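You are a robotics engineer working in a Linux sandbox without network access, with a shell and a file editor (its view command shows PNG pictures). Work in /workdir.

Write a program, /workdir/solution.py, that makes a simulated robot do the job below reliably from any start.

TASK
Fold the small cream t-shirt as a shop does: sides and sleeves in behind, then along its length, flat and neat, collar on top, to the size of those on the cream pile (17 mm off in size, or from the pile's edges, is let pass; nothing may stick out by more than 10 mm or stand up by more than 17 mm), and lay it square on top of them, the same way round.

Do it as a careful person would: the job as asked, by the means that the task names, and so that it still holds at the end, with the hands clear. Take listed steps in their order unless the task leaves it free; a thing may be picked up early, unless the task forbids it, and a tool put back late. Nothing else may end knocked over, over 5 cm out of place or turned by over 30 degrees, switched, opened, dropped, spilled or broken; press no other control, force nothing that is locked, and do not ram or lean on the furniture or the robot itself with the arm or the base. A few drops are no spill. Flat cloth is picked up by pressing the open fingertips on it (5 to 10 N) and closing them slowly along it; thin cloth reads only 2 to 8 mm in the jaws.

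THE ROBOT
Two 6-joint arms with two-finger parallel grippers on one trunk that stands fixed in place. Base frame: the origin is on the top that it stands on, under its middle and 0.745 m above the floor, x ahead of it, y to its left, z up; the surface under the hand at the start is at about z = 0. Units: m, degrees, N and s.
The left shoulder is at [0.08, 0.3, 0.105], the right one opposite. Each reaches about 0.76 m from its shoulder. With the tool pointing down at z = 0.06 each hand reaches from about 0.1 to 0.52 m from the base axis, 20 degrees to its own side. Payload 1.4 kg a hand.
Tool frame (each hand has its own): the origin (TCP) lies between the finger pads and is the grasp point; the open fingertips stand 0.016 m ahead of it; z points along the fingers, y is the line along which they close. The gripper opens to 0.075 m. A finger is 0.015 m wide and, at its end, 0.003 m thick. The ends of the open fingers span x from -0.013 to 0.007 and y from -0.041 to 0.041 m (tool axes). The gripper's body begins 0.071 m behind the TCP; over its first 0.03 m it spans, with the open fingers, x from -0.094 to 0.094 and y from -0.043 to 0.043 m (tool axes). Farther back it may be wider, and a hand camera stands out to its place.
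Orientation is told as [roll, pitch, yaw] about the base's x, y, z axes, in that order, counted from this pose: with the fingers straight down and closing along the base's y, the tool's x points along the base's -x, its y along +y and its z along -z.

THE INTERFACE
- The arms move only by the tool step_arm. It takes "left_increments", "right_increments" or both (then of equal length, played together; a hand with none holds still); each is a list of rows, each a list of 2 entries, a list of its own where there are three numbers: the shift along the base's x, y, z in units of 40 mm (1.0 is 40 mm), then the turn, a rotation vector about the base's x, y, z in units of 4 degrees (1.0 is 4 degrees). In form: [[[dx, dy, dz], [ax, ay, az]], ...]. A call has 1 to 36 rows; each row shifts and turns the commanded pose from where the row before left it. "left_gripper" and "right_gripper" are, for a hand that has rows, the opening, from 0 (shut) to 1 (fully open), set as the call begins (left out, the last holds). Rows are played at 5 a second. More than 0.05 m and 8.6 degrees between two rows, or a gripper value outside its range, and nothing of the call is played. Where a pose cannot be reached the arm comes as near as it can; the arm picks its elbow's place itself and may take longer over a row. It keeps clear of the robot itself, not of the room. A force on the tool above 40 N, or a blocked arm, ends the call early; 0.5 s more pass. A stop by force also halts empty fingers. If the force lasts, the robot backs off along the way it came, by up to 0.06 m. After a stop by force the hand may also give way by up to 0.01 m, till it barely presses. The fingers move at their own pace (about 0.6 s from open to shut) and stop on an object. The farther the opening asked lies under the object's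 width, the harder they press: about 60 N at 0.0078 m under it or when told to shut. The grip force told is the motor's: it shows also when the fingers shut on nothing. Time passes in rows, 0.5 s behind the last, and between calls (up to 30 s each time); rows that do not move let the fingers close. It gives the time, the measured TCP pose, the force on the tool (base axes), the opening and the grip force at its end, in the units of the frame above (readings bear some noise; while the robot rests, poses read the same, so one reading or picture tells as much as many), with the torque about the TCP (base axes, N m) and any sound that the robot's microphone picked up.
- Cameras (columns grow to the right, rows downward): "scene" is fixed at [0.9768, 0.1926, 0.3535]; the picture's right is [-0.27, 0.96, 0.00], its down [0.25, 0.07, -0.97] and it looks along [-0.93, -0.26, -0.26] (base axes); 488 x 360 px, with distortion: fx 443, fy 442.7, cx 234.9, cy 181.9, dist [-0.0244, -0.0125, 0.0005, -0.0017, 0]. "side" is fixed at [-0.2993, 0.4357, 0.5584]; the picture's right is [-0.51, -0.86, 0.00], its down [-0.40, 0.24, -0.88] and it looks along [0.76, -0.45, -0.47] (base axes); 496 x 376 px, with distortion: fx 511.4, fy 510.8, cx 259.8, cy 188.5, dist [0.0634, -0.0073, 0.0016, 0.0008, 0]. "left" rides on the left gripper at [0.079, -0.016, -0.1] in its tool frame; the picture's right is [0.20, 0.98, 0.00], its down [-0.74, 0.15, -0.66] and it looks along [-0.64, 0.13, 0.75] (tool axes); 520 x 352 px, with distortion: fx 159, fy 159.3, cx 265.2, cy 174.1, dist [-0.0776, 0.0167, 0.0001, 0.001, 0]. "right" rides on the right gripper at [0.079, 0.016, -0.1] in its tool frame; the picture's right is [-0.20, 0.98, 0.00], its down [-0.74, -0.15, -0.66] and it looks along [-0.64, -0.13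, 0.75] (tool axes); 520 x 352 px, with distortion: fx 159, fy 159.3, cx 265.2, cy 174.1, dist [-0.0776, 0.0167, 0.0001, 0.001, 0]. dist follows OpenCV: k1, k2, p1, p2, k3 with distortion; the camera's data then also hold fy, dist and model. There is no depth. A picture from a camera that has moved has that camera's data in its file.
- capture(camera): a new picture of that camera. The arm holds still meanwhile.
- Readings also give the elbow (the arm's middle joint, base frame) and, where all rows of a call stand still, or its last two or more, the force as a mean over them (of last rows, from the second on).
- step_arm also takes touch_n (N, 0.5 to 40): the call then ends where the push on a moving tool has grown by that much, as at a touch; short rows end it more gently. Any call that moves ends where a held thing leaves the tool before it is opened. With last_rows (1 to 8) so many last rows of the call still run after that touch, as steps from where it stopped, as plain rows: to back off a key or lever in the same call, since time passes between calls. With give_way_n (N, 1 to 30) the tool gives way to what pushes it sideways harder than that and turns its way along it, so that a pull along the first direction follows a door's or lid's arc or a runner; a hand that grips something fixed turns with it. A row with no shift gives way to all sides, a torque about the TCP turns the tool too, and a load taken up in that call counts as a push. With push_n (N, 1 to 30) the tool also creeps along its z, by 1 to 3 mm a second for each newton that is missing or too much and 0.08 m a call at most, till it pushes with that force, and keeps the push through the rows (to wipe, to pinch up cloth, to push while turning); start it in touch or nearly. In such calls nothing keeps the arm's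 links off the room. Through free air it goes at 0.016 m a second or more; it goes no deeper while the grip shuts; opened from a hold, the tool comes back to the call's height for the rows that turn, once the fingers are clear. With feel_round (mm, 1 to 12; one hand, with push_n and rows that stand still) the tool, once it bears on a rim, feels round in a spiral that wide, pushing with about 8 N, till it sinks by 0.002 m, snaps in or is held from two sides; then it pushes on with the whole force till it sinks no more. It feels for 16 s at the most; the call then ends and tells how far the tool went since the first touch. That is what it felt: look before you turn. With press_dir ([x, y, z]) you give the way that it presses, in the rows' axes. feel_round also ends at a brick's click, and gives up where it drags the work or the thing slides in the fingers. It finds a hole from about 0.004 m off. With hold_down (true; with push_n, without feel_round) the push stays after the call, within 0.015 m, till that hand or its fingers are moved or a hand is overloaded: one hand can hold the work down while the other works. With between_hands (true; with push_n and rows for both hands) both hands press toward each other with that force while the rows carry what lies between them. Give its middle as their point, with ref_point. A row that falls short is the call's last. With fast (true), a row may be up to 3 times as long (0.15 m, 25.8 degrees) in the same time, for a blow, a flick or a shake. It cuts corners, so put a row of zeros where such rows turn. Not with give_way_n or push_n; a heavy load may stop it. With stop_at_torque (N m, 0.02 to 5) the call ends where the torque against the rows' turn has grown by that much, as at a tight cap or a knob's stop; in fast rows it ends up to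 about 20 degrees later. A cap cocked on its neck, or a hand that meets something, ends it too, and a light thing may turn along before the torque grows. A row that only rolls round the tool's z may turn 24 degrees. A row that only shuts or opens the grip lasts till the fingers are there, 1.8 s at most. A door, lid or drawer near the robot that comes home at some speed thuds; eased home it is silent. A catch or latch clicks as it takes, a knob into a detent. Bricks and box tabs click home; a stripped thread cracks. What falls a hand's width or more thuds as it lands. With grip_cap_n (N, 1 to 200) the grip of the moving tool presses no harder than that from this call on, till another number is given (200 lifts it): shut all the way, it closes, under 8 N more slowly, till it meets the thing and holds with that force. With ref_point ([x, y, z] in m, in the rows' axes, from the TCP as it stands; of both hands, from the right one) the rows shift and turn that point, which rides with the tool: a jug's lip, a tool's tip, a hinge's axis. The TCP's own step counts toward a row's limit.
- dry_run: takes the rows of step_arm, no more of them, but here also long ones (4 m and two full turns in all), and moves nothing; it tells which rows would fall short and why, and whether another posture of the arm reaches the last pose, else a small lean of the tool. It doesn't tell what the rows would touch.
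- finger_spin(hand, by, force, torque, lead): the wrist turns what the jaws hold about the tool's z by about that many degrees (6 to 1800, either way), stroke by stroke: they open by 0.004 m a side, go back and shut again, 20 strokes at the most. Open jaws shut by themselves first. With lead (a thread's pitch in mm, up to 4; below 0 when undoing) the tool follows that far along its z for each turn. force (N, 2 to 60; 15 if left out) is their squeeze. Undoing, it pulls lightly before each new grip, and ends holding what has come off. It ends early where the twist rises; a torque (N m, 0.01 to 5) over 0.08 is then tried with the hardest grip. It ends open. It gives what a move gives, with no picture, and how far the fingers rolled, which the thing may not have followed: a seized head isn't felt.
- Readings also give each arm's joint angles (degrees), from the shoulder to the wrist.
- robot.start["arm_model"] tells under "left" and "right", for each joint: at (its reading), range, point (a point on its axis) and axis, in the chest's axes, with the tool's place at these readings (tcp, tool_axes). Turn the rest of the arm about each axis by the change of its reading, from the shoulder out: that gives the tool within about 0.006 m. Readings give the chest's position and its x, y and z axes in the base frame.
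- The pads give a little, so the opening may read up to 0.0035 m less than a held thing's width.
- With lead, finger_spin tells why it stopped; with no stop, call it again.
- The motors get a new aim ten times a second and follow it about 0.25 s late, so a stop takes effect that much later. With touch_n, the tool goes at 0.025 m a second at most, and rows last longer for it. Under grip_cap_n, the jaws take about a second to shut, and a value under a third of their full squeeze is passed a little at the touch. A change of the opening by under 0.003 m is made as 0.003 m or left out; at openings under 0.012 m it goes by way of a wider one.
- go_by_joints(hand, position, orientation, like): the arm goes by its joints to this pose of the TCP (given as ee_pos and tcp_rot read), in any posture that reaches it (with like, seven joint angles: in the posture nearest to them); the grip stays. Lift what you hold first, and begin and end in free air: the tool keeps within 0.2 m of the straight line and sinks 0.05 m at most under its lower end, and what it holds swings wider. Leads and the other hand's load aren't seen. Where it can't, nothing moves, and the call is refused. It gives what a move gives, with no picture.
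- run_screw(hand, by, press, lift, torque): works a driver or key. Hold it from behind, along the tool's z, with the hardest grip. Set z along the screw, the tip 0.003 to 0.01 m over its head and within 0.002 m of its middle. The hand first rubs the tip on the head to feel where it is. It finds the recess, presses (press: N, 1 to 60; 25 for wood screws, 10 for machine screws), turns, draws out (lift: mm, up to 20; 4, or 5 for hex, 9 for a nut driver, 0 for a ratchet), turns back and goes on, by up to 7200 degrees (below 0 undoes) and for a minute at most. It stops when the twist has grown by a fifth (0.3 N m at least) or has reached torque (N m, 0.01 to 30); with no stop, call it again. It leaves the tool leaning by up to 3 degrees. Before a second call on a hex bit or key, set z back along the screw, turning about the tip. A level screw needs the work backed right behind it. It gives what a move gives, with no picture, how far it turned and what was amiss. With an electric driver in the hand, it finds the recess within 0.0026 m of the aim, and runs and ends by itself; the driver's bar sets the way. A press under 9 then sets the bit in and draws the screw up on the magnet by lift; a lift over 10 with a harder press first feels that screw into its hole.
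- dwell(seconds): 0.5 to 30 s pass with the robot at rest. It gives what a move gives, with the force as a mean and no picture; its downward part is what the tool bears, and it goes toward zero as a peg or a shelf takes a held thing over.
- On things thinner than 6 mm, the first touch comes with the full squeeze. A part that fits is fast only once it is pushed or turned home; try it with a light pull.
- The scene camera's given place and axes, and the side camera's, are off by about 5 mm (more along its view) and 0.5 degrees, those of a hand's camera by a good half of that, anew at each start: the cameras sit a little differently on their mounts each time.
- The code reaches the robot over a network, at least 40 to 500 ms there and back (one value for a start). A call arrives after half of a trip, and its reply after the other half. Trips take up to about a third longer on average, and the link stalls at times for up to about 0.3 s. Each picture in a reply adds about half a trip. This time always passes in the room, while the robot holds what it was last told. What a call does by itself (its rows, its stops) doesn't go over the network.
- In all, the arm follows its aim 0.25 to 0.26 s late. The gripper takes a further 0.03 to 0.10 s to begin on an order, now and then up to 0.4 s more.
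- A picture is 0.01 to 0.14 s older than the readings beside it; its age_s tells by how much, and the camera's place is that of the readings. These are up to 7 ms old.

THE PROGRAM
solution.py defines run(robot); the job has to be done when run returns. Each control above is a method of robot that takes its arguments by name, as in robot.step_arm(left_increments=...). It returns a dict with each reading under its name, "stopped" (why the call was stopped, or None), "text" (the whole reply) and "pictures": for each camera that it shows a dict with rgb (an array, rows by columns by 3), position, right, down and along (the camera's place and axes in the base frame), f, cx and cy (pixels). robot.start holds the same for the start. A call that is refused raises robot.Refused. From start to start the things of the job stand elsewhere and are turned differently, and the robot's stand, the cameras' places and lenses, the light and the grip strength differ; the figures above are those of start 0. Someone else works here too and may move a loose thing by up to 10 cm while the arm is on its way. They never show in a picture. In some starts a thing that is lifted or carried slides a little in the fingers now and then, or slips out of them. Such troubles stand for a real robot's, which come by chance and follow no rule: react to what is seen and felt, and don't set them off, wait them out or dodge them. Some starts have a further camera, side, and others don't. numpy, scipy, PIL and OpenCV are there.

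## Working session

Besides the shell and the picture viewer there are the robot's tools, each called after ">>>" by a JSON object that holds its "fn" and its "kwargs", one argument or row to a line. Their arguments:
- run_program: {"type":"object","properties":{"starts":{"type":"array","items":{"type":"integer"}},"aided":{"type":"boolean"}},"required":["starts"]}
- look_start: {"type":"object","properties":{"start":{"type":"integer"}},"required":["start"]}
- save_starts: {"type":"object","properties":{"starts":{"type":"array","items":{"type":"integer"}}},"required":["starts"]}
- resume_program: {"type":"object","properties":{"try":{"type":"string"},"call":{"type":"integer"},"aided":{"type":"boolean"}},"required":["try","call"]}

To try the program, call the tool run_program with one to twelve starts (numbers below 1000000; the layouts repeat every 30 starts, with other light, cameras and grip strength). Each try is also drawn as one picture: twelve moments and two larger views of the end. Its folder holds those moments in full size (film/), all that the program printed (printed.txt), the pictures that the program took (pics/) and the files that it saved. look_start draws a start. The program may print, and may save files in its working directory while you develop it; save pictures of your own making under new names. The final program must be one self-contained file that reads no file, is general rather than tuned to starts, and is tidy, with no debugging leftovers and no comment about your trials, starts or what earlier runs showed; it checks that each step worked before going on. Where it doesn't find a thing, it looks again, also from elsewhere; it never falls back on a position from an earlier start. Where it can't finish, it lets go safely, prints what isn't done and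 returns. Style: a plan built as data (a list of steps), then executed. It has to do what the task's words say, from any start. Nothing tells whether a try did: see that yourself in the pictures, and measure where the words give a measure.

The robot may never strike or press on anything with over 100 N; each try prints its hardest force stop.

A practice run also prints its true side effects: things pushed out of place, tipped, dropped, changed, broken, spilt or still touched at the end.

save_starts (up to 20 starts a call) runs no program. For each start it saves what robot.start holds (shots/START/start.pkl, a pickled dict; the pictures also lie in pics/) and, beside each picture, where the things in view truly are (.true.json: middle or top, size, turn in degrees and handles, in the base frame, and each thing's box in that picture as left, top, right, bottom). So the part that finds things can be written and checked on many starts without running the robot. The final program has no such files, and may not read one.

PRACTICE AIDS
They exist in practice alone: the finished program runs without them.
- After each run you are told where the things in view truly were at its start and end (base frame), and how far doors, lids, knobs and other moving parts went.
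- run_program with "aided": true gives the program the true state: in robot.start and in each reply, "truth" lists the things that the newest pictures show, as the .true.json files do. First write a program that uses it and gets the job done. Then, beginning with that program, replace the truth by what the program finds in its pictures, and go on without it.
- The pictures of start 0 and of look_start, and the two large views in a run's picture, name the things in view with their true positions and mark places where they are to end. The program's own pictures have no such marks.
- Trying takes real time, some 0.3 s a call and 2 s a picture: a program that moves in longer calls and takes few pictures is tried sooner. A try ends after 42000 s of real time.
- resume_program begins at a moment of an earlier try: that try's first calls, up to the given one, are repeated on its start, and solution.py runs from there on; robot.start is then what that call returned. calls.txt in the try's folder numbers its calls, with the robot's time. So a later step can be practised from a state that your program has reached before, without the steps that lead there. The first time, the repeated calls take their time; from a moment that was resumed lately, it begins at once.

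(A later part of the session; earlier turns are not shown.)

```bash
cd /workdir && wc -l src/*.py && cat build.sh && cat src/p1.py
```

```text
    95 src/dev.py
    10 src/ex.py
    11 src/ex2.py
    20 src/exp1.py
    23 src/exp2.py
    43 src/exp2b.py
    12 src/exp3.py
    12 src/exp4.py
    11 src/exp5.py
    34 src/exp6.py
    14 src/exp7.py
     4 src/exp8.py
     1 src/none.py
   314 src/p1.py
   554 src/p2.py
   854 src/p3.py
     2 src/va.py
     1 src/vary.py
     1 src/vb.py
  2016 total
#!/bin/bash
cd /workdir/src
if [ "$1" = final ]; then cat p1.py p2.py p3.py > ../solution.py; else cat p1.py p2.py p3.py dev.py vary.py > ../solution.py; fi
python -c "import ast;ast.parse(open('/workdir/solution.py').read())"
"""Fold the cream t-shirt as a shop does and lay it on the cream pile.

Both hands pinch the cloth on a fold line, lift it until it hangs, and sweep it
down so that the hanging part goes underneath: first each side with its sleeve,
then the hem. The middle is then drawn on over the hem, which rolls the fold up
to half the length. Last, a finger slides under each side of the folded shirt to
carry it to the pile, where it is smoothed out, pressed flat and measured.

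The hand cameras are matched against the outlines of shirt and pile, which tells
both where these are and where the fingertips truly are.
"""
import contextlib
import copy
import itertools
from collections import namedtuple

import cv2
import numpy as np
from scipy.linalg import block_diag
from scipy.ndimage import map_coordinates
from scipy.spatial.transform import Rotation

SIDES = ("left", "right")
UP = np.array([0.0, 0.0, 1.0])
TOOL_X, TOOL_Y, TOOL_Z = np.eye(3)
TOOL_DOWN = np.diag([-1.0, 1.0, -1.0])
FINGERTIP = np.array([-0.003, 0.0, 0.016])
TIP_CORNERS = np.array([(-0.006, 0.0, 0.016), (0.007, 0.0, 0.016)])
LENS = np.array([0.079, 0.0, -0.1])
FULL_GAP = 0.075


class Failed(Exception):
    """A step did not work and cannot be put right."""


class Setback(Failed):
    """A step did not work, but may after a new look round, from so many steps back."""

    def __init__(self, reason, steps_back=0):
        super().__init__(reason)
        self.steps_back = steps_back


def unit(vector):
    return vector / np.linalg.norm(vector, axis=-1, keepdims=True)


def part(vector, direction):
    """The part of the vector that runs along that direction."""
    return (vector * direction).sum(-1, keepdims=True) * direction


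def turn(rotvec):
    return Rotation.from_rotvec(rotvec).as_matrix()


def turn_between(first, second):
    return Rotation.from_matrix(second @ np.swapaxes(first, -1, -2)).as_rotvec()


def swing_between(first, second):
    """The angle from one direction to another, seen from above."""
    return np.arctan2(np.cross(first, second)[2], first[:2] @ second[:2])


def heading(angle):
    return np.array([np.cos(angle), np.sin(angle), 0.0])


# ---------------------------------------------------------------- kinematics

class Arm:
    """One arm's kinematics, and the balls that stand for its bulk."""

    JOINTS = [0, 1, 3, 4, 5, 6]
    # Link, place in the link's axes and radius (mm), from the foot outward.
    BALLS = np.array([
        (0, 29, 0, 0, 55), (1, 3, 10, 0, 58), (1, 2, 67, -2, 45), (1, 0, 125, -2, 41), (1, 0, 199, 2, 48),
        (1, 9, 257, -3, 53), (1, -14, 262, 1, 48), (2, 28, 35, -43, 59), (2, -26, 31, -48, 60), (2, 0, 85, -42, 47),
        (2, 0, 141, -31, 41), (2, 0, 195, -14, 42), (2, 0, 251, 4, 53), (3, 0, 87, -24, 40), (3, 0, 86, 20, 34),
        (4, -42, 3, 0, 37), (4, -32, 27, -4, 27), (5, -85, 45, -62, 13), (5, -85, -45, -62, 13), (5, -45, 0, -80, 25),
        (5, -8, 45, -64, 20), (5, -8, -45, -64, 20), (5, 34, -13, -124, 8), (5, 88, -17, -110, 17),
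        (5, -10, 0, -37, 24), (5, -3, 0, 0, 20)])
    LINKS, OFFSETS, RADII = BALLS[:, 0], BALLS[:, 1:4] / 1000, BALLS[:, 4] / 1000
    UPPER, WRIST = LINKS <= 1, LINKS >= 3

    def __init__(self, start, side):
        model, chest = start["arm_model"][side], np.array(start["chest position"])
        self.sign = 1.0 if side == "left" else -1.0
        self.rest = np.radians(np.array(model["at"])[self.JOINTS])
        self.low, self.high = np.radians(np.array(model["range"])[self.JOINTS]).T
        self.points = np.array(model["point"])[self.JOINTS] + chest
        self.axes = unit(np.array(model["axis"])[self.JOINTS])
        self.tcp = np.array(model["tcp"]) + chest
        self.tool = Rotation.from_matrix(np.array(model["tool_axes"]).T).as_matrix()

    def flawed(self, flaws):
        """A copy with a small turn and shift before each joint and before the tool, and six errors of angle."""
        arm, rot, shift, places, rots = copy.copy(self), np.eye(3), 0.0, [], []
        twists = flaws[:42].reshape(7, 6)
        for pivot, small_turn, small_shift in zip([*self.points, self.tcp], turn(twists[:, :3]), twists[:, 3:]):
            places.append(rot @ (pivot + small_shift) + shift)
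            rot = rot @ small_turn
            shift = places[-1] - rot @ pivot
            rots.append(rot)
        arm.points, arm.tcp, arm.tool = np.array(places[:6]), places[6], rot @ self.tool
        arm.axes = np.einsum("kij,kj->ki", rots[:6], self.axes)
        arm.rest = self.rest - flaws[42:]
        return arm

    def chain(self, q):
        """TCP, tool axes, joint points and joint axes for joint angles of shape (..., 6)."""
        rot, shift = np.broadcast_to(np.eye(3), q.shape[:-1] + (3, 3)), 0.0
        points, axes = [], []
        for k, cross in enumerate(np.cross(np.eye(3), self.axes[:, None])):
            points.append(rot @ self.points[k] + shift)
            axes.append(rot @ self.axes[k])
            angle = (q[..., k] - self.rest[k])[..., None, None]
            rot = rot @ (np.eye(3) + np.sin(angle) * cross + (1 - np.cos(angle)) * (cross @ cross))
            shift = points[k] - rot @ self.points[k]
        return rot @ self.tcp + shift, rot @ self.tool, np.stack(points, -2), np.stack(axes, -2)

    def angles_for(self, tcp, tool, q):
        """Joint angles near q that give this pose."""
        for _ in range(6):
            here, axes_here, points, axes = self.chain(q)
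            jacobian = np.vstack([np.cross(axes, here - points).T, axes.T])
            error = np.r_[tcp - here, turn_between(axes_here, tool)]
            q = q + np.linalg.solve(jacobian.T @ jacobian + 1e-5 * np.eye(6), jacobian.T @ error)
        return q

    def balls(self, chain):
        tcp, tool, points, axes = chain
        pivots = axes[..., :5, :] * np.array([self.sign, 1, 1, 1, self.sign])[:, None]
        across = unit(np.cross(pivots, np.diff(points, axis=-2)))
        frames = np.stack([pivots, np.cross(across, pivots), across], -1)
        frames = np.concatenate([frames, tool[..., None, :, :] * [1, self.sign, 1]], -3)[..., self.LINKS, :, :]
        origins = np.concatenate([points[..., :5, :], tcp[..., None, :]], -2)[..., self.LINKS, :]
        return origins + np.einsum("...ij,...j->...i", frames, self.OFFSETS)


# ------------------------------------------------------------------ postures

# A point of the tool is to be at a place, give or take slack. Each aim is
# (axis of the tool, direction in the room, wanted cosine between them, slack).
Goal = namedtuple("Goal", "point place slack aims")


def grip_goal(place, ridge, outward, point, lean=0.0, slack=0.002, slant=(0.0, 0.0), up=UP,
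              level=0.35, square=0.25, upright=0.6):
    """That point of the fingers at place, closing across ridge, the wrist leaning outward by lean degrees.

    slant is how far the closing line and the fingers point along ridge. square and upright are
    the slacks of these two, and level is that of the lean.
    """
    fingers = -np.cos(np.radians(lean)) * up - np.sin(np.radians(lean)) * outward
    return Goal(point, place, slack,
                [(TOOL_Y, ridge, slant[0], square), (TOOL_Y, fingers, 0.0, level),
                 (TOOL_Z, ridge, slant[1], upright), (TOOL_Z, fingers, 1.0, 0.6)])


def look_goal(target, height, wide, aside=0.0):
    """The camera looking at target from that height and that shift aside, the wide side of its view along wide."""
    clear_view, sight = unit(np.array([-0.24, 0.0, 1.0])), -unit(height * UP + aside)
    return Goal(LENS, target + height * UP + aside, 0.03,
                [(clear_view, np.cross(wide, sight), 0.0, 0.06), (clear_view, wide, 0.0, 0.35),
                 (TOOL_X, wide, 0.0, 0.3), (TOOL_Z, sight, 1.0, 0.5)])


class Planner:
    """Finds joint angles for both arms along a row of waypoints by least squares."""

    MAST = np.array([(-0.08 * z, 0.0, z) for z in (0.025, 0.085, 0.14, 0.2, 0.26, 0.32)])
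    MAST_RADII = np.array([0.06, 0.04, 0.026, 0.025, 0.025, 0.025])
    JOINT_MARGIN = np.radians([8, 8, 30, 4, 15, 6])
    RAISE = np.radians([0, -15, -10, 0, 0])
    ROOM = 0.44

    def __init__(self, arms):
        self.arms = self.true_arms = arms
        self.pile = None
        self.bounds = [-self.ROOM, self.ROOM]
        self.wariness = self.apart = 0.0

    def hindrances(self, q, true_balls, floor):
        """How far the arms come too near their limits, themselves and the room, in units of slack."""
        def gaps(first, second, first_radii, second_radii):
            squares = (first ** 2).sum(-1)[..., None] + (second ** 2).sum(-1)[..., None, :]
            squares = squares - 2 * first @ np.swapaxes(second, -1, -2)
            return (np.sqrt(np.maximum(squares, 1e-9)) - second_radii).min(-1) - first_radii

        radii, upper, wrist = Arm.RADII, Arm.UPPER, Arm.WRIST
        read_balls = [arm.balls(arm.chain(q[..., k, :])) for k, arm in enumerate(self.arms)]
        near = [room + self.apart + self.wariness - gaps(*balls, radii, radii)
                for room, balls in ((0.016, read_balls), (0.008, true_balls))]
        margin = radii[wrist] + 0.008
        margin[-1] = -0.02
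        for k, arm in enumerate(self.arms):
            read, true = read_balls[k], true_balls[k][..., wrist, :]
            for others, sizes in ((read[..., upper, :], radii[upper]), (self.MAST, self.MAST_RADII)):
                near.append(0.01 + self.wariness - gaps(read[..., wrist, :], others, radii[wrist], sizes))
            near.append(np.maximum(margin, radii[wrist] + floor[:, None]) - true[..., 2])
            sideways = true_balls[k][..., 1]
            near.append(np.maximum(sideways - self.bounds[1], self.bounds[0] - sideways) + radii)
            if self.pile is not None:
                berth = np.maximum(margin + self.apart, radii[wrist] + floor[:, None] / 2)
                near.append(berth - self.pile.distance(true))
            angles = q[..., k, :]
            beyond = np.maximum(arm.low - angles, angles - arm.high) + self.JOINT_MARGIN
            near.append(0.15 * beyond + self.wariness / 2)
        return np.maximum(np.concatenate(near, -1), 0) / 0.004

    def terms(self, q, wishes, floor):
        """Residuals of each waypoint, what is to change little between waypoints, and what over the whole way."""
        points, places, slacks, axes, directions, cosines, aim_slacks, span, twist = wishes
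        chains = [arm.chain(q[..., k, :]) for k, arm in enumerate(self.true_arms)]
        tcp, tool = (np.stack([chain[i] for chain in chains], -2 - i) for i in (0, 1))
        there = tcp + np.einsum("...ij,...j->...i", tool, points)
        aims = (np.einsum("...ij,...tj,...ti->...t", tool, axes, directions) - cosines) / aim_slacks
        line = there[..., 0, :] - there[..., 1, :]
        stretch = span * (np.linalg.norm(line, axis=-1) - np.linalg.norm(places[:, 0] - places[:, 1], axis=-1)) / 0.001
        flat = q.shape[:-2] + (-1,)
        between_tips = unit(np.diff(tcp + tool @ FINGERTIP, axis=-2)[..., 0, :])
        line_in_hands = np.einsum("...kij,...i->...kj", tool, between_tips).reshape(flat)
        balls = [arm.balls(chain) for arm, chain in zip(self.arms, chains)]
        residuals = [((there - places) / slacks).reshape(flat), aims.reshape(flat), stretch[..., None],
                     self.hindrances(q, balls, floor)]
        steady = [q.reshape(flat) / 0.5, tool.reshape(flat) / 0.45, tcp.reshape(flat) / 0.3, line_in_hands / twist]
        return np.concatenate(residuals, -1), np.concatenate(steady, -1), line_in_hands / max(twist, 0.5)

    def solve(self, waypoints, q, floor=-1.0, fixed=(), twist=None, rounds=40):
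        """Joint angles (waypoints, 2, 6) near the guess q, and their cost. Waypoints in fixed stay as guessed.

        With twist the hands hold cloth between them: they keep their distance, and each turns against
        the line between them by about that little from one waypoint to the next.
        """
        count = len(waypoints)
        free = Goal(FINGERTIP, UP, 1e3, [(TOOL_Z, UP, 0.0, 1e3)] * 4)
        goals = [[waypoint.get(side, free) for side in SIDES] for waypoint in waypoints]
        wishes = [np.array([[goal[i] * np.ones(3) for goal in pair] for pair in goals]) for i in range(3)]
        wishes += [np.array([[[aim[i] for aim in goal.aims] for goal in pair] for pair in goals]) for i in range(4)]
        wishes += [np.array([bool(twist and waypoint) for waypoint in waypoints]), twist or np.inf]
        floor = np.ones(count) * floor
        loose = np.ones((count, 12), bool)
        loose[list(fixed)] = False
        loose = loose.ravel()
        nudges = np.vstack([np.zeros(12), 1e-4 * np.eye(12)]).reshape(13, 1, 2, 6)

        def linearise(q):
            terms = self.terms(q + nudges, wishes, floor)
            blocks = np.eye(count), np.diff(np.eye(count), axis=0), np.eye(count) - np.eye(count)[0]
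            jacobian = [np.einsum("ab,jbm->ambj", block, (term[1:] - term[0]) / 1e-4).reshape(-1, 12 * count)
                        for block, term in zip(blocks, terms)]
            residual = np.concatenate([(block @ term[0]).ravel() for block, term in zip(blocks, terms)])
            live = residual != 0
            return residual[live], np.vstack(jacobian)[live][:, loose]

        damping = 30.0
        residual, jacobian = linearise(q)
        for _ in range(rounds):
            step = np.zeros(12 * count)
            step[loose] = -np.linalg.solve(jacobian.T @ jacobian + damping * np.eye(loose.sum()), jacobian.T @ residual)
            trial = q + np.clip(step, -0.4, 0.4).reshape(q.shape)
            outcome = linearise(trial)
            gain = residual @ residual - outcome[0] @ outcome[0]
            if gain > 0:
                q, (residual, jacobian), damping = trial, outcome, damping / 3
                if gain < 0.01 and damping < 10:
                    break
            else:
                damping = damping * 5 + 1
        return q, residual @ residual

    @staticmethod
    def stretch_cost(posture):
        """An arm follows its commands badly where its elbow is nearly straight."""
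        return max(0.0, 55 - np.degrees(posture[:, 2].min()))

    def guesses(self, waypoints, side, spins):
        """First guesses for one arm: one for each way round that the hand could take."""
        arm = self.arms[SIDES.index(side)]
        places = np.array([waypoint[side].place for waypoint in waypoints]) - arm.points[0]
        reach = np.clip(np.hypot(places[:, 0], places[:, 1]), 0.15, 0.7)
        q = np.tile(np.radians([0.0, 0.0, 0.0, 50.0, 90.0, 0.0]), (len(waypoints), 1))
        q[:, 0] = np.arctan2(places[:, 1], places[:, 0]) * arm.axes[0, 2]
        q[:, 1] = np.radians(np.interp(reach, [0.15, 0.4, 0.7], [-25, 15, 55]))
        q[:, 2] = np.radians(np.interp(reach, [0.15, 0.4, 0.7], [130, 90, 45]))
        return [q + np.radians([0, 0, 0, 0, 0, spin]) for spin in spins]

    def best(self, waypoints, twist=None, near=None, spins=(-70, 70)):
        """The cheapest solution over the ways round that the hands could take, favouring a posture if given."""
        starts = itertools.product(*[self.guesses(waypoints, side, spins) for side in SIDES])
        tries = [self.solve(waypoints, np.stack(start, 1), twist=twist, rounds=18) for start in starts]
        costs = [cost + (0 if near is None else 0.5 * np.sum((q[0] - near) ** 2)) for q, cost in tries]
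        return self.solve(waypoints, tries[np.argmin(costs)][0], twist=twist)

    def transit(self, first, last, least_share=0.0):
        """A way through free air between two postures; where it must, by a detour toward the resting posture."""
        ways = []
        for share in (least_share, 0.6, 1.0):
            via = (first + last) / 2
            via[:, :5] += share * (np.array([arm.rest[:5] for arm in self.arms]) + self.RAISE - via[:, :5])
            legs = [np.linspace(one, other, int(np.clip(np.abs(other - one).max() / 0.15, 1, 7)) + 1)
                    for one, other in ((first, via), (via, last))]
            q = np.concatenate([legs[0], legs[1][1:]])
            q = self.solve([{}] * len(q), q, floor=0.06, fixed=(0, -1), rounds=25)[0]
            fine = np.linspace(q[:-1], q[1:], 5, axis=1).reshape(-1, 2, 6)
            balls = [arm.balls(arm.chain(fine[:, k])) for k, arm in enumerate(self.true_arms)]
            near = self.hindrances(fine, balls, np.full(len(fine), -1.0))
            ways.append(((near - np.maximum(near[0], near[-1])).max(), q[1:]))
            if ways[-1][0] < 1.5:
                break
        return min(ways, key=lambda way: way[0])[1]
```

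```bash
cd /workdir && sed -n 1,520p src/p3.py
```

```text
# -------------------------------------------------------------------- motion

class Rig:
    """Moves the arms along joint paths, always onward from where they are read to be."""

    TRAIL = np.radians([0.3, 0.8, 0.95, 0.75, 0.6, 0.55])
    ROW_TIME, MOST_ROWS = 0.2, 36
    ROW_UNITS, LONGEST_ROW = np.array([0.04, np.radians(4)]), np.array([0.048, np.radians(8.3)])

    def __init__(self, robot):
        self.robot = robot
        self.arms = [Arm(robot.start, side) for side in SIDES]
        self.trailing = np.zeros((2, 6))
        self.read(robot.start)
        self.mounts, self.lens_shifts = {}, {side: [] for side in SIDES}
        for side, (tcp, tool) in zip(SIDES, self.poses):
            picture = robot.start["pictures"].get(side) or robot.capture(camera=side)["pictures"][side]
            axes = np.column_stack([picture[name] for name in ("right", "down", "along")])
            self.mounts[side] = tool.T @ (picture["position"] - tcp), tool.T @ axes

    def read(self, reply):
        self.reply = reply
        self.poses = [(np.array(reply[side + "_ee_pos"]),
                       Rotation.from_euler("xyz", reply[side + "_tcp_rot"], degrees=True).as_matrix() @ TOOL_DOWN)
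                      for side in SIDES]
        self.q = np.array([arm.angles_for(*pose, np.radians(reply[side + "_joint angles"])[Arm.JOINTS])
                           for side, arm, pose in zip(SIDES, self.arms, self.poses)])
        self.gaps = np.array([reply[side + "_finger_gap"] for side in SIDES])

    def play(self, rows, opening=None, **options):
        """Play {side: rows of (shift in m, turn in rad)}; opening is the gap in m. False if it was cut short."""
        steps = np.array(list(rows.values()), float)
        pieces = (np.linalg.norm(steps, axis=-1) / self.LONGEST_ROW).max((0, 2)).astype(int) + 1
        steps = np.repeat(steps / pieces[:, None, None], pieces, 1) / self.ROW_UNITS[:, None]
        for first in range(0, steps.shape[1], self.MOST_ROWS):
            call = dict(options)
            for side, own in zip(rows, steps):
                call[side + "_increments"] = own[first:first + self.MOST_ROWS].tolist()
                if opening is not None:
                    call[side + "_gripper"] = min(1.0, opening / FULL_GAP)
            self.read(self.robot.step_arm(**call))
            if self.reply["stopped"] or "out of reach" in self.reply["text"]:
                return False
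        return True

    def hold(self, count, sides=SIDES, **options):
        return self.play({side: np.zeros((count, 2, 3)) for side in sides}, **options)

    def shift(self, shifts, **options):
        self.play({side: [[share * shift, np.zeros(3)] for share in (0.7, 0.3, 0.0)]
                   for side, shift in zip(SIDES, shifts)}, **options)

    def rise(self, height, sides=SIDES):
        """Straight up, which also takes back the depth that a push has left in the command."""
        before = self.q
        self.play({side: [[height / 3 * UP, np.zeros(3)]] * 3 for side in sides})
        self.trailing = np.where(np.abs(self.q - before) > 0.002, np.sign(self.q - before), self.trailing)

    def follow(self, path, speed=0.2, settle=0, **options):
        """Go through the postures of path, easing in and out and leading each joint by its friction."""
        path = np.concatenate([[self.q], path])
        tcps = np.stack([arm.chain(path[:, k])[0] for k, arm in enumerate(self.arms)], 1)
        times = np.maximum(np.linalg.norm(np.diff(tcps, axis=0), axis=-1).max(1) / speed,
                           np.abs(np.diff(path, axis=0)).max((1, 2)) / 0.6)
        times = np.r_[0, np.cumsum(times + 1e-3)]
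        pace = np.convolve(np.ones(int(np.ceil(times[-1] / self.ROW_TIME))), [1, 1])
        moments = np.r_[0, np.cumsum(pace) / pace.sum() * times[-1], [times[-1]] * settle]
        postures = np.apply_along_axis(lambda angles: np.interp(moments, times, angles), 0, path)
        commands = [postures[0] + self.TRAIL * self.trailing]
        for posture, change in zip(postures[1:], np.diff(postures, axis=0)):
            self.trailing = np.clip(self.trailing + change / 0.002, -1, 1)
            commands.append(posture + self.TRAIL * self.trailing)
        rows = {}
        for k, (side, arm) in enumerate(zip(SIDES, self.arms)):
            tcp, tool = arm.chain(np.array(commands)[:, k])[:2]
            rows[side] = np.stack([np.diff(tcp, axis=0), turn_between(tool[:-1], tool[1:])], 1)
        return self.play(rows, **options)

    def miss(self, posture):
        """How far the hands are from where that posture would have them."""
        return max(np.linalg.norm(arm.chain(q)[0] - pose[0]) for arm, q, pose in zip(self.arms, posture, self.poses))

    def view(self, side):
        k = SIDES.index(side)
        picture = self.robot.capture(camera=side)["pictures"][side]
        offset, axes = self.mounts[side]
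        tool = np.column_stack([picture[name] for name in ("right", "down", "along")]) @ axes.T
        tool = Rotation.from_matrix(tool).as_matrix()
        tcp = picture["position"] - tool @ offset
        view = View(picture, side, self.arms[k].angles_for(tcp, tool, self.q[k]), tcp, tool, self.gaps[k])
        shift = view.lens_shift() if view.gap > 0.02 else None
        if shift is not None:
            self.lens_shifts[side].append(shift)
        if self.lens_shifts[side]:
            view.read_place += tool @ np.median(self.lens_shifts[side], 0)
        other = self.arms[1 - k]
        view.obstacles = np.column_stack([other.balls(other.chain(self.q[1 - k])), Arm.RADII])
        return view


# --------------------------------------------------------------------- folds

# A place to hold, the line of the fold through it, the way out over the folded edge, and the fingers' point there.
Spot = namedtuple("Spot", "place ridge outward point", defaults=[FINGERTIP])
# A stretch of a fold's way that is gone in one call: so many waypoints, how fast, and how nearly it must end.
Leg = namedtuple("Leg", "count speed tolerance", defaults=[np.inf])
# A stage in carrying the folded shirt: its place, the collar's tilt up, and how the hands lean.
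Stage = namedtuple("Stage", "along height slack tilt lean", defaults=[0, 42])
# How it is landed: where it is held from its middle, by how many degrees letting go turns it, and the stages down.
Landing = namedtuple("Landing", "line swing stages")
# A slide of the pressing fingertips: how hard they press, how they shift, and the gap that they go to.
Stroke = namedtuple("Stroke", "force shift gap", defaults=[None])


class Fold:
    """What the two-handed moves have in common."""

    # The fingers' gap before they take hold, the least gap with all layers in it, and the gap to which they let go.
    OPENING, THINNEST, RELEASE = 0.045, 0.0018, 0.028
    # The fingers' way off the cloth: back along themselves, outward and up.
    RETREAT = ((0.03, 0.008, 0.004), (0.04, 0.008, 0.04))
    # How far the pressing fingers slide inward before they close.
    slide = 0.0

    def way_out(self, fingers):
        return -fingers


class Pinch(Fold):
    """A fold that begins by pinching the cloth up from above."""

    TWIST, UPRIGHT = 0.3, 0.6

    def whole_way(self, height=0.0):
        """The waypoints, from the open fingers at that height over the spots."""
        spots = self.spots()
        down = {side: grip_goal(spot.place + height * UP, *spot[1:], slack=0.0007, level=0.015, square=0.12,
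                                upright=self.UPRIGHT) for side, spot in spots.items()}
        return [down] + self.waypoints(spots)


class SideFold(Pinch):
    """Folds one side of the shirt in behind, one hand near the collar and one near the hem."""

    ALONG, LIFTS = (0.04, 0.405), (0.175, 0.12)
    # For the first fold and the second. The strip narrows toward the hem, which spreads again as it is turned under.
    ACROSS = ((0.089, 0.081), (0.09, 0.081))
    LEAN, SLIDE, BOW, COLLAR_AT, MOST_SHIFT = 30, 0.0195, 0.14, 0.64, 0.1
    LEGS = (Leg(2, 0.12, 0.02), Leg(1, 0.1), Leg(2, 0.1, 0.007))

    def __init__(self, shirt, side, hands, edge=None):
        """hands are those for the collar and the hem; edge is a line (y at x = 0.4, slope) to draw the fold to."""
        self.shirt, self.side, self.hands, self.edge = shirt, side, hands, edge
        self.slide, self.bow = (self.SLIDE, self.BOW) if shirt.folded else (0.0, 0.0)

    def spots(self):
        shirt = self.shirt
        places = shirt.warp(np.column_stack([self.side * np.array(self.ACROSS[len(shirt.folded)]), self.ALONG]), 0.003)
        return {hand: Spot(place, shirt.along, self.side * shirt.across) for hand, place in zip(self.hands, places)}

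    def ends(self, spots):
        """Where the pinched places come to lie, leaving room for the folds to come."""
        if self.edge is None:
            shift = np.clip(self.COLLAR_AT - self.shirt.values[0], 0, self.MOST_SHIFT) * (self.shirt.along[0] < 0)
            return {hand: spot._replace(place=spot.place - shift * spot.ridge) for hand, spot in spots.items()}
        places = np.array([spots[hand].place for hand in self.hands])
        middle, (_, ridge, outward, _) = places.mean(0), spots[self.hands[0]]
        y, slope = self.edge
        distance = max(0.0, (y + slope * (middle[0] - 0.4) - middle[1]) / outward[1])
        swing = turn(UP * np.clip(np.arctan(slope) - np.arctan(ridge[1] / ridge[0]), -2 * distance, 2 * distance))
        return {hand: Spot(middle + distance * outward + swing @ (place - middle), swing @ ridge, swing @ outward,
                           spots[hand].point)
                for hand, place in zip(self.hands, places)}

    def waypoints(self, spots):
        """Up and inward till the side hangs, then down and outward over it."""
        def raised(up, inward, **options):
            shifts = [lift * (up * UP - inward * spots[hand].outward) for hand, lift in zip(self.hands, self.LIFTS)]
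            return {hand: grip_goal(spots[hand].place + shift, *spots[hand][1:], **options)
                    for hand, shift in zip(self.hands, shifts)}

        ends = self.ends(spots)
        return [raised(0.5, 0.5 - 2 * self.bow, slack=0.006),
                raised(1.0, 1.0 - self.bow / 2, slack=0.004),
                raised(0.55, 0.55 - self.bow / 2, slack=0.004),
                raised(0.12, 0.12, slack=0.003, lean=self.LEAN / 2),
                {hand: grip_goal(spot.place + 0.012 * UP, *spot[1:], self.LEAN) for hand, spot in ends.items()}]


class CrossFold(Pinch):
    """A fold across the strip, the two hands side by side."""

    THINNEST, TWIST, UPRIGHT = 0.0038, 0.05, 0.25
    INSET, STRETCH, APART = 0.027, 0.003, 0.012
    # How far from the neck the hands pinch, and their way: distance toward the hem, height, lean and slack.
    LINE, WAY, STEERED_LEGS = 0.0, (), ()

    def __init__(self, shirt):
        self.shirt, self.swing = shirt, 0.0

    def spots(self):
        shirt = self.shirt
        collar, middle, hem = (shirt.midway(along) + 0.008 * UP for along in (0.02, self.LINE, Shirt.LENGTH - 0.02))
        way = unit(hem - collar)
        half = (shirt.edge(1, self.LINE) + shirt.edge(-1, self.LINE)) / 2 - self.INSET
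        ridge = np.cross(UP, way) * np.sign(way[0])
        return {side: Spot(middle + sign * half * ridge, ridge, way) for side, sign in zip(SIDES, (1, -1))}

    def waypoints(self, spots):
        left, right = spots["left"], spots["right"]
        start, half = (left.place + right.place) / 2 * [1, 1, 0], np.linalg.norm(left.place - right.place) / 2
        aside = (half + self.STRETCH) * turn(self.swing * UP) @ left.ridge
        return [{side: grip_goal(start + way * left.outward + height * UP + sign * aside, *spots[side][1:], lean, slack)
                 for side, sign in zip(SIDES, (1, -1))} for way, height, lean, slack in self.WAY]

    def shift(self, spots):
        """How far the fold draws the collar along."""
        return (self.WAY[-1][0] + 0.015) * spots["left"].outward


class HemTuck(CrossFold):
    """Turns the hem in behind, lifting so little that the collar half stays flat on the table."""

    LINE, OPENING = 0.34, 0.052
    WAY = ((-0.035, 0.05, 10, 0.005), (-0.07, 0.098, 30, 0.003), (-0.057, 0.07, 30, 0.003),
           (-0.022, 0.06, 30, 0.003), (0.015, 0.045, 30, 0.003), (0.044, 0.022, 30, 0.002))
    LEGS = (Leg(1, 0.08), Leg(1, 0.08), Leg(1, 0.08), Leg(3, 0.08, 0.007))


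class HalfFold(CrossFold):
    """Draws the middle of the strip on over the tucked hem, so low that the sleeves stay in at the shoulders."""

    LINE, OPENING = 0.222, 0.047
    WAY = ((0.02, 0.058, 0, 0.005), (0.07, 0.105, 0, 0.004), (0.118, 0.116, 0, 0.004),
           (0.165, 0.1, 0, 0.004), (0.205, 0.06, 10, 0.003), (0.233, 0.02, 25, 0.002))
    LEGS = (Leg(1, 0.08), Leg(2, 0.08, 0.006))
    STEERED_LEGS = (Leg(1, 0.08, 0.005), Leg(1, 0.08, 0.004), Leg(1, 0.08, 0.004))
    # How much of the collar end stays on the table, and how far the hands may swing to steer it.
    TRAIN, MOST_SWING = 0.065, np.radians(10)


class Transfer(Fold):
    """Carries the folded shirt by its sides, a finger slid under each, and lays it on the pile."""

    OPENING, CLOSING, RELEASE, TWIST = 0.06, (0.036, 0.018, 0.0), 0.038, 0.5
    RETREAT = ((0.03, 0.014, -0.004), (0.045, 0.024, 0.035))
    # How deep the hands hold, and how they lean to get under the packet.
    BITE, SCOOP_LEAN = 0.033, 58
    # The farther ahead the packet lies, the more the near and the far hand slant ahead, to spare a full stretch.
    AHEAD, SLANTS = (0.25, 0.48), ((0.0, 0.17), (0.07, 0.57))
    # The fingertip that slants more goes past the other by this much for each unit of slant.
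    SKEW = 0.025
    # The hand that lets go last draws the packet its way by this much.
    DRAG = 0.005
    # Each hand gives in by this much, for a taut cloth would pull the packet aside as one hand lets go.
    EASE = 0.004
    LIFT = (Stage(0.0, 0.055, 0.006), Stage(0.0, 0.13, 0.01))
    # The fold lands first and is drawn out straight by going on toward the collar; going back does the same for that.
    # The slanting hands let a collar that is next to the robot droop more, so it is held nearer and tilted up more.
    COLLAR_FAR = Landing(-0.002, 0.0, (
        Stage(0.04, 0.125, 0.012, 15), Stage(0.04, 0.098, 0.006, 15), Stage(0.02, 0.074, 0.004, 15),
        Stage(-0.028, 0.052, 0.003, 10), Stage(-0.028, 0.03, 0.002, 0, 48), Stage(0.003, 0.023, 0.0015, 0, 55)))
    COLLAR_NEAR = Landing(-0.012, 2.5, (
        Stage(0.048, 0.125, 0.012, 24), Stage(0.048, 0.099, 0.006, 24), Stage(0.023, 0.075, 0.004, 25),
        Stage(-0.021, 0.052, 0.003, 24), Stage(-0.021, 0.03, 0.002, 17, 48), Stage(0.003, 0.023, 0.0015, 9, 55)))
    LEGS_THERE = (Leg(2, 0.1), Leg(1, 0.1))
    LEGS_DOWN = (Leg(1, 0.1, 0.008), Leg(2, 0.08), Leg(2, 0.06, 0.006), Leg(1, 0.05, 0.008))

    def __init__(self, packet, pile):
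        self.packet, self.pile = packet, pile
        self.landing = self.COLLAR_NEAR if pile.along[0] > 0 else self.COLLAR_FAR
        self.slants = {side: (0.0, np.interp(packet.values[0], self.AHEAD, slants) * np.sign(packet.along[0]))
                       for side, slants in zip(pile.near_and_far, self.SLANTS)}

    @staticmethod
    def lower_tips(opening):
        return [FINGERTIP + sign * (opening / 2 + 0.003) * TOOL_Y for sign in (1, -1)]

    def way_out(self, fingers):
        return unit(part(fingers, self.pile.along) - fingers)

    def spots(self):
        packet, spots = self.packet, {}
        signs, slants = np.sign(packet.along[0]) * np.array([1, -1]), np.array([self.slants[side][1] for side in SIDES])
        alongs = self.landing.line + self.SKEW * (slants - slants.mean())
        for side, sign, along, point in zip(SIDES, signs, alongs, self.lower_tips(self.OPENING)):
            place = packet.lay([sign * packet.half_width(along), along], 0.0)
            spots[side] = Spot(place, packet.along, sign * packet.across, point)
        return spots

    def beside(self, distance, height):
        """The lower fingertips so far outside the edges."""
        return {side: grip_goal(spot.place + distance * spot.outward + height * UP, *spot[1:], self.SCOOP_LEAN,
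                                slack=0.001, slant=self.slants[side], level=0.03, square=0.07, upright=0.07)
                for side, spot in self.spots().items()}

    def whole_way(self):
        held = {side: Spot(spot.place - self.BITE * spot.outward, *spot[1:3]) for side, spot in self.spots().items()}
        return [self.beside(-self.BITE, 0.0)] + self.waypoints(held)

    def waypoints(self, spots):
        """Up, over to a place beside the pile from which one hand sees it, and down on to it."""
        def waypoint(middle, swing, stage):
            flat = turn(swing * UP)
            tilted = flat @ turn(np.radians(stage.tilt) * packet.across)
            middle = middle + stage.along * pile.along + stage.height * UP
            return {side: grip_goal(middle + flat @ (place - self.EASE * outward - pivot) * [1, 1, 0], tilted @ ridge,
                                    flat @ outward, point, stage.lean, stage.slack, self.slants[side], tilted @ UP,
                                    square=0.1, upright=0.1)
                    for side, (place, ridge, outward, point) in spots.items()}

        packet, pile = self.packet, self.pile
        pivot, target = packet.lay([0, 0], 0.0), pile.lay([-pile.outer_side * self.DRAG, 0], pile.top)
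        swing = swing_between(packet.along, pile.along) + pile.outer_side * np.radians(self.landing.swing)
        lookout = target - [0.04, 0.095 * np.sign(pile.values[1]), 0.0]
        return [*(waypoint(pivot, 0.0, stage) for stage in self.LIFT),
                waypoint(lookout, swing, Stage(0.0, 0.13, np.array([0.02, 0.02, 0.006]))),
                *(waypoint(target, swing, stage) for stage in self.landing.stages)]


# --------------------------------------------------------------------- hands

class Hands:
    """What the two hands can do: go, look, take hold of the cloth, carry it and let it go."""

    PRESSES, GLIDE = (7.0, 10.0), 3.0
    # Under these gaps the fingers hold nothing, and too little to lift.
    EMPTY, SCANT = 0.001, 0.0014
    BERTHS = (0.0, 0.01, 0.02)
    ASIDE = {side: look_goal(np.array([0.35, y, 0.0]), 0.33, TOOL_X) for side, y in zip(SIDES, (0.2, -0.2))}

    def __init__(self, robot):
        self.rig = Rig(robot)
        self.world = World(self.rig.arms)
        self.planner = Planner(self.rig.arms)
        self.way_back = []

    def poses(self):
        """Where the TCPs truly are, and the tools' axes."""
        return [arm.chain(q)[:2] for arm, q in zip(self.planner.true_arms, self.rig.q)]

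    def tips(self, points=(FINGERTIP, FINGERTIP)):
        return np.array([tcp + tool @ point for (tcp, tool), point in zip(self.poses(), points)])

    def travel(self, posture, **options):
        """Through free air to a posture, with a wider berth each time that the way is cut short."""
        for berth in self.BERTHS:
            self.planner.wariness = berth + 0.008
            way = self.planner.transit(self.rig.q, posture, berth / self.BERTHS[-1])
            self.planner.wariness = 0.0
            if self.rig.follow(way, speed=0.22, settle=1, **options):
                return
        if self.rig.miss(posture) > 0.03:
            raise Setback("the arms found no free way")

    def fit(self, views, things):
        """Fit the views to the things. Returns for each thing whether one of the views matched it."""
        shares = np.array([self.world.observe(view, things) for view in views])
        self.planner.true_arms = [self.world.true_arm(side) for side in SIDES]
        return (np.nan_to_num(shares) >= World.MATCH).any(0)

    def look(self, thing):
        return self.fit([self.rig.view(side) for side in SIDES], [thing])[0]

    def look_from(self, goals):
        """A view from each hand that has a goal; a hand without one stands aside."""
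        self.planner.wariness = 0.01
        self.travel(self.planner.best([{**self.ASIDE, **goals}], near=self.rig.q)[0][0], opening=FULL_GAP)
        return [self.rig.view(side) for side in SIDES if side in goals]

    def press(self, force, shifts, count, turns=(0.0, 0.0), **options):
        """Bear down with that force while each hand in shifts slides by its shift and turns, in count rows."""
        rows = {side: [[shift / count * np.ones(3), rotvec / count * np.ones(3)]] * count
                for (side, shift), rotvec in zip(shifts.items(), turns)}
        self.rig.play(rows, push_n=force, press_dir=[0, 0, -1], **options)

    def press_till_felt(self, force, sides, count):
        """Bear down for count rows, and longer where a hand does not yet feel half of that force."""
        for rows in (count, 4, 4):
            self.press(force, dict.fromkeys(sides, 0.0), rows)
            if all(self.rig.reply[side + "_contact_force"][2] > force / 2 for side in sides):
                return

    def touch(self, height):
        """Tell the estimate that the lower fingertip of each hand is at that height."""
        for side, q, gap in zip(SIDES, self.rig.q, self.rig.gaps):
            corners = np.vstack([TIP_CORNERS + sign * (gap / 2 + 0.003) * TOOL_Y for sign in (1, -1)])
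            self.world.touch(side, q, corners, height, 0.001)
        self.planner.true_arms = [self.world.true_arm(side) for side in SIDES]

    def hover(self, fold, postures):
        """Bring the open fingers just over the fold's spots, looking on the way down. Returns the postures."""
        def above(height):
            postures[:] = self.planner.solve(fold.whole_way(height), postures, twist=fold.TWIST)[0]
            return postures[0].copy()

        self.travel(above(0.05), opening=fold.OPENING)
        if not self.look(fold.shirt):
            raise Setback("the shirt is not where it was")
        for heights in ((0.025,), (0.008,), (0.025, 0.008), (0.025, 0.008), (0.025, 0.008)):
            self.rig.follow([above(height) for height in heights], speed=0.06, settle=1)
            self.look(fold.shirt)
            spots = fold.spots()
            misses = [abs((tip - spots[side].place) @ spots[side].outward) for side, tip in zip(SIDES, self.tips())]
            if heights[-1] < 0.01 and max(misses) < 0.002:
                break
        return postures

    def slide(self, distance, outward):
        """Slide the pressing fingers inward. That tips the hands, so the outer fingers are then set down again."""
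        self.press(self.PRESSES[0], dict.fromkeys(SIDES, -distance * outward), 3)
        tilts = [max(0.0, 1.25 * tool[2, 1] * (tool[:, 1] @ outward) + np.radians(1)) for _, tool in self.poses()]
        self.press(self.PRESSES[0], dict.fromkeys(SIDES, 0.0), 3, np.outer(tilts, np.cross(UP, outward)))

    def pinch(self, fold, postures):
        """Pinch up the cloth. Returns the spots that were pressed, those now held, and the postures to go on."""
        postures = self.hover(fold, postures)
        self.press_till_felt(self.PRESSES[0], SIDES, 8)
        if isinstance(fold, SideFold):
            self.touch(0.002)
        self.look(fold.shirt)
        pressed, before = fold.spots(), self.tips()
        for side, (tcp, tool) in zip(SIDES, self.poses()):
            corner = TIP_CORNERS[np.argmin(TIP_CORNERS @ tool[2])]
            place = np.r_[(tcp + tool @ corner)[:2], pressed[side].place[2]]
            pressed[side] = pressed[side]._replace(place=place, point=corner)
        if fold.slide:
            self.slide(fold.slide, pressed["left"].outward)
        self.press(self.PRESSES[0], dict.fromkeys(SIDES, 0.0), 6, opening=0.0)
        thin = {side: 0.0 for side, gap in zip(SIDES, self.rig.gaps) if gap < fold.THINNEST}
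        if thin:
            self.press(self.PRESSES[0], thin, 5, opening=fold.OPENING)
            self.press(self.PRESSES[1], thin, 5)
            self.press(self.PRESSES[1], thin, 6, opening=0.0)
            self.rig.rise(0.007, list(thin))
        self.rig.rise(0.022)
        held = {side: pressed[side]._replace(place=pressed[side].place + shift * [1, 1, 0])
                for side, shift in zip(SIDES, self.tips() - before)}
        self.way_back = []
        self.check_hold(fold, held, self.SCANT)
        return pressed, held, postures[1:]

    def scoop(self, fold, postures):
        """Slide a finger under each edge and close. Returns the spots now held, and the postures to go on."""
        def beside(distance, height):
            return self.planner.solve([fold.beside(distance, height)], postures[:1])[0]

        self.travel(beside(0.03, 0.06)[0], opening=fold.OPENING)
        if not self.look(fold.packet):
            raise Setback("the folded shirt is not where it was")
        for height in (0.025, 0.006):
            self.rig.follow(beside(0.018, height), speed=0.06, settle=1)
        self.press(self.GLIDE, dict.fromkeys(SIDES, 0.0), 8)
        if self.tips(fold.lower_tips(fold.OPENING))[:, 2].max() > 0.013:
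            self.rig.rise(0.08)
            raise Setback("a hand found no room beside the shirt", steps_back=1)
        self.touch(0.0)
        edges, ridges, outward, lower = (np.array(field) for field in zip(*fold.spots().values()))
        aim = self.tips(lower)
        for _ in range(3):
            rest = fold.BITE + ((self.tips(lower) - edges) * outward).sum(1, keepdims=True)
            if rest.max() < 0.004:
                break
            aim = aim - rest * outward
            self.press(self.GLIDE, dict(zip(SIDES, -rest * outward)), int(rest.max() / 0.006) + 1)
        # The table's friction has strained the arms. That is let out first, and then the grip closes in stages,
        # so that the lower fingers stay where they are. Last, the strain from the taut cloth is let out too.
        self.press(self.GLIDE, dict(zip(SIDES, part(self.tips(lower) - aim, outward))), 3)
        aim = self.tips()
        for opening in fold.CLOSING:
            misses = edges - fold.BITE * outward - self.tips(fold.lower_tips(opening))
            shifts = part(misses, outward) + 0.6 * part(misses, UP)
            self.rig.shift(shifts, opening=opening)
            aim = aim + shifts
        self.rig.shift(part(self.tips() - aim, outward))
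        held = {side: Spot(*fields) for side, *fields in zip(SIDES, self.tips(), ridges, outward)}
        fold.slants = {side: held[side].ridge @ tool[:, 1:] for side, (_, tool) in zip(SIDES, self.poses())}
        self.rig.rise(0.02)
        self.way_back = []
        self.check_hold(fold, held)
        return held, postures[1:]

    def check_hold(self, fold, spots, least=EMPTY):
        if self.rig.gaps.min() < least or "left the tool" in self.rig.reply["text"]:
            self.put_back(fold, spots)
            raise Setback("the cloth did not stay in the fingers")

    def put_back(self, fold, spots):
        """Take the cloth back the way that it came, and let it go."""
        if self.way_back:
            self.rig.follow(self.way_back[::-1], speed=0.1, settle=1)
        self.let_go(fold, spots)

    def carry(self, fold, spots, postures, legs):
        """Go these legs of what is left of the fold's way, the cloth taut between the hands.

        postures are a guess for each waypoint that is left. Returns those that are left afterwards.
        """
        waypoints = fold.waypoints(spots)
        for count, speed, tolerance in legs:
            for berth in self.BERTHS:
                self.planner.wariness = berth
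                guess = np.concatenate([[self.rig.q], postures])
                way = self.planner.solve([{}] + waypoints[-len(postures):], guess, fixed=[0], twist=fold.TWIST)[0]
                self.planner.wariness = 0.0
                arrived = self.rig.follow(way[1:count + 1], speed=speed, settle=1)
                halfway = (way[:count] + way[1:count + 1]) / 2
                passed = count if arrived else np.abs(halfway - self.rig.q).sum((1, 2)).argmin()
                self.way_back += list(way[:passed])
                self.check_hold(fold, spots)
                if arrived and self.rig.miss(way[count]) > tolerance:
                    self.rig.follow([way[count]], speed=speed, settle=1)
                postures, count = way[passed + 1:], count - passed
                if arrived:
                    break
            postures = postures[count:]
        return postures
```

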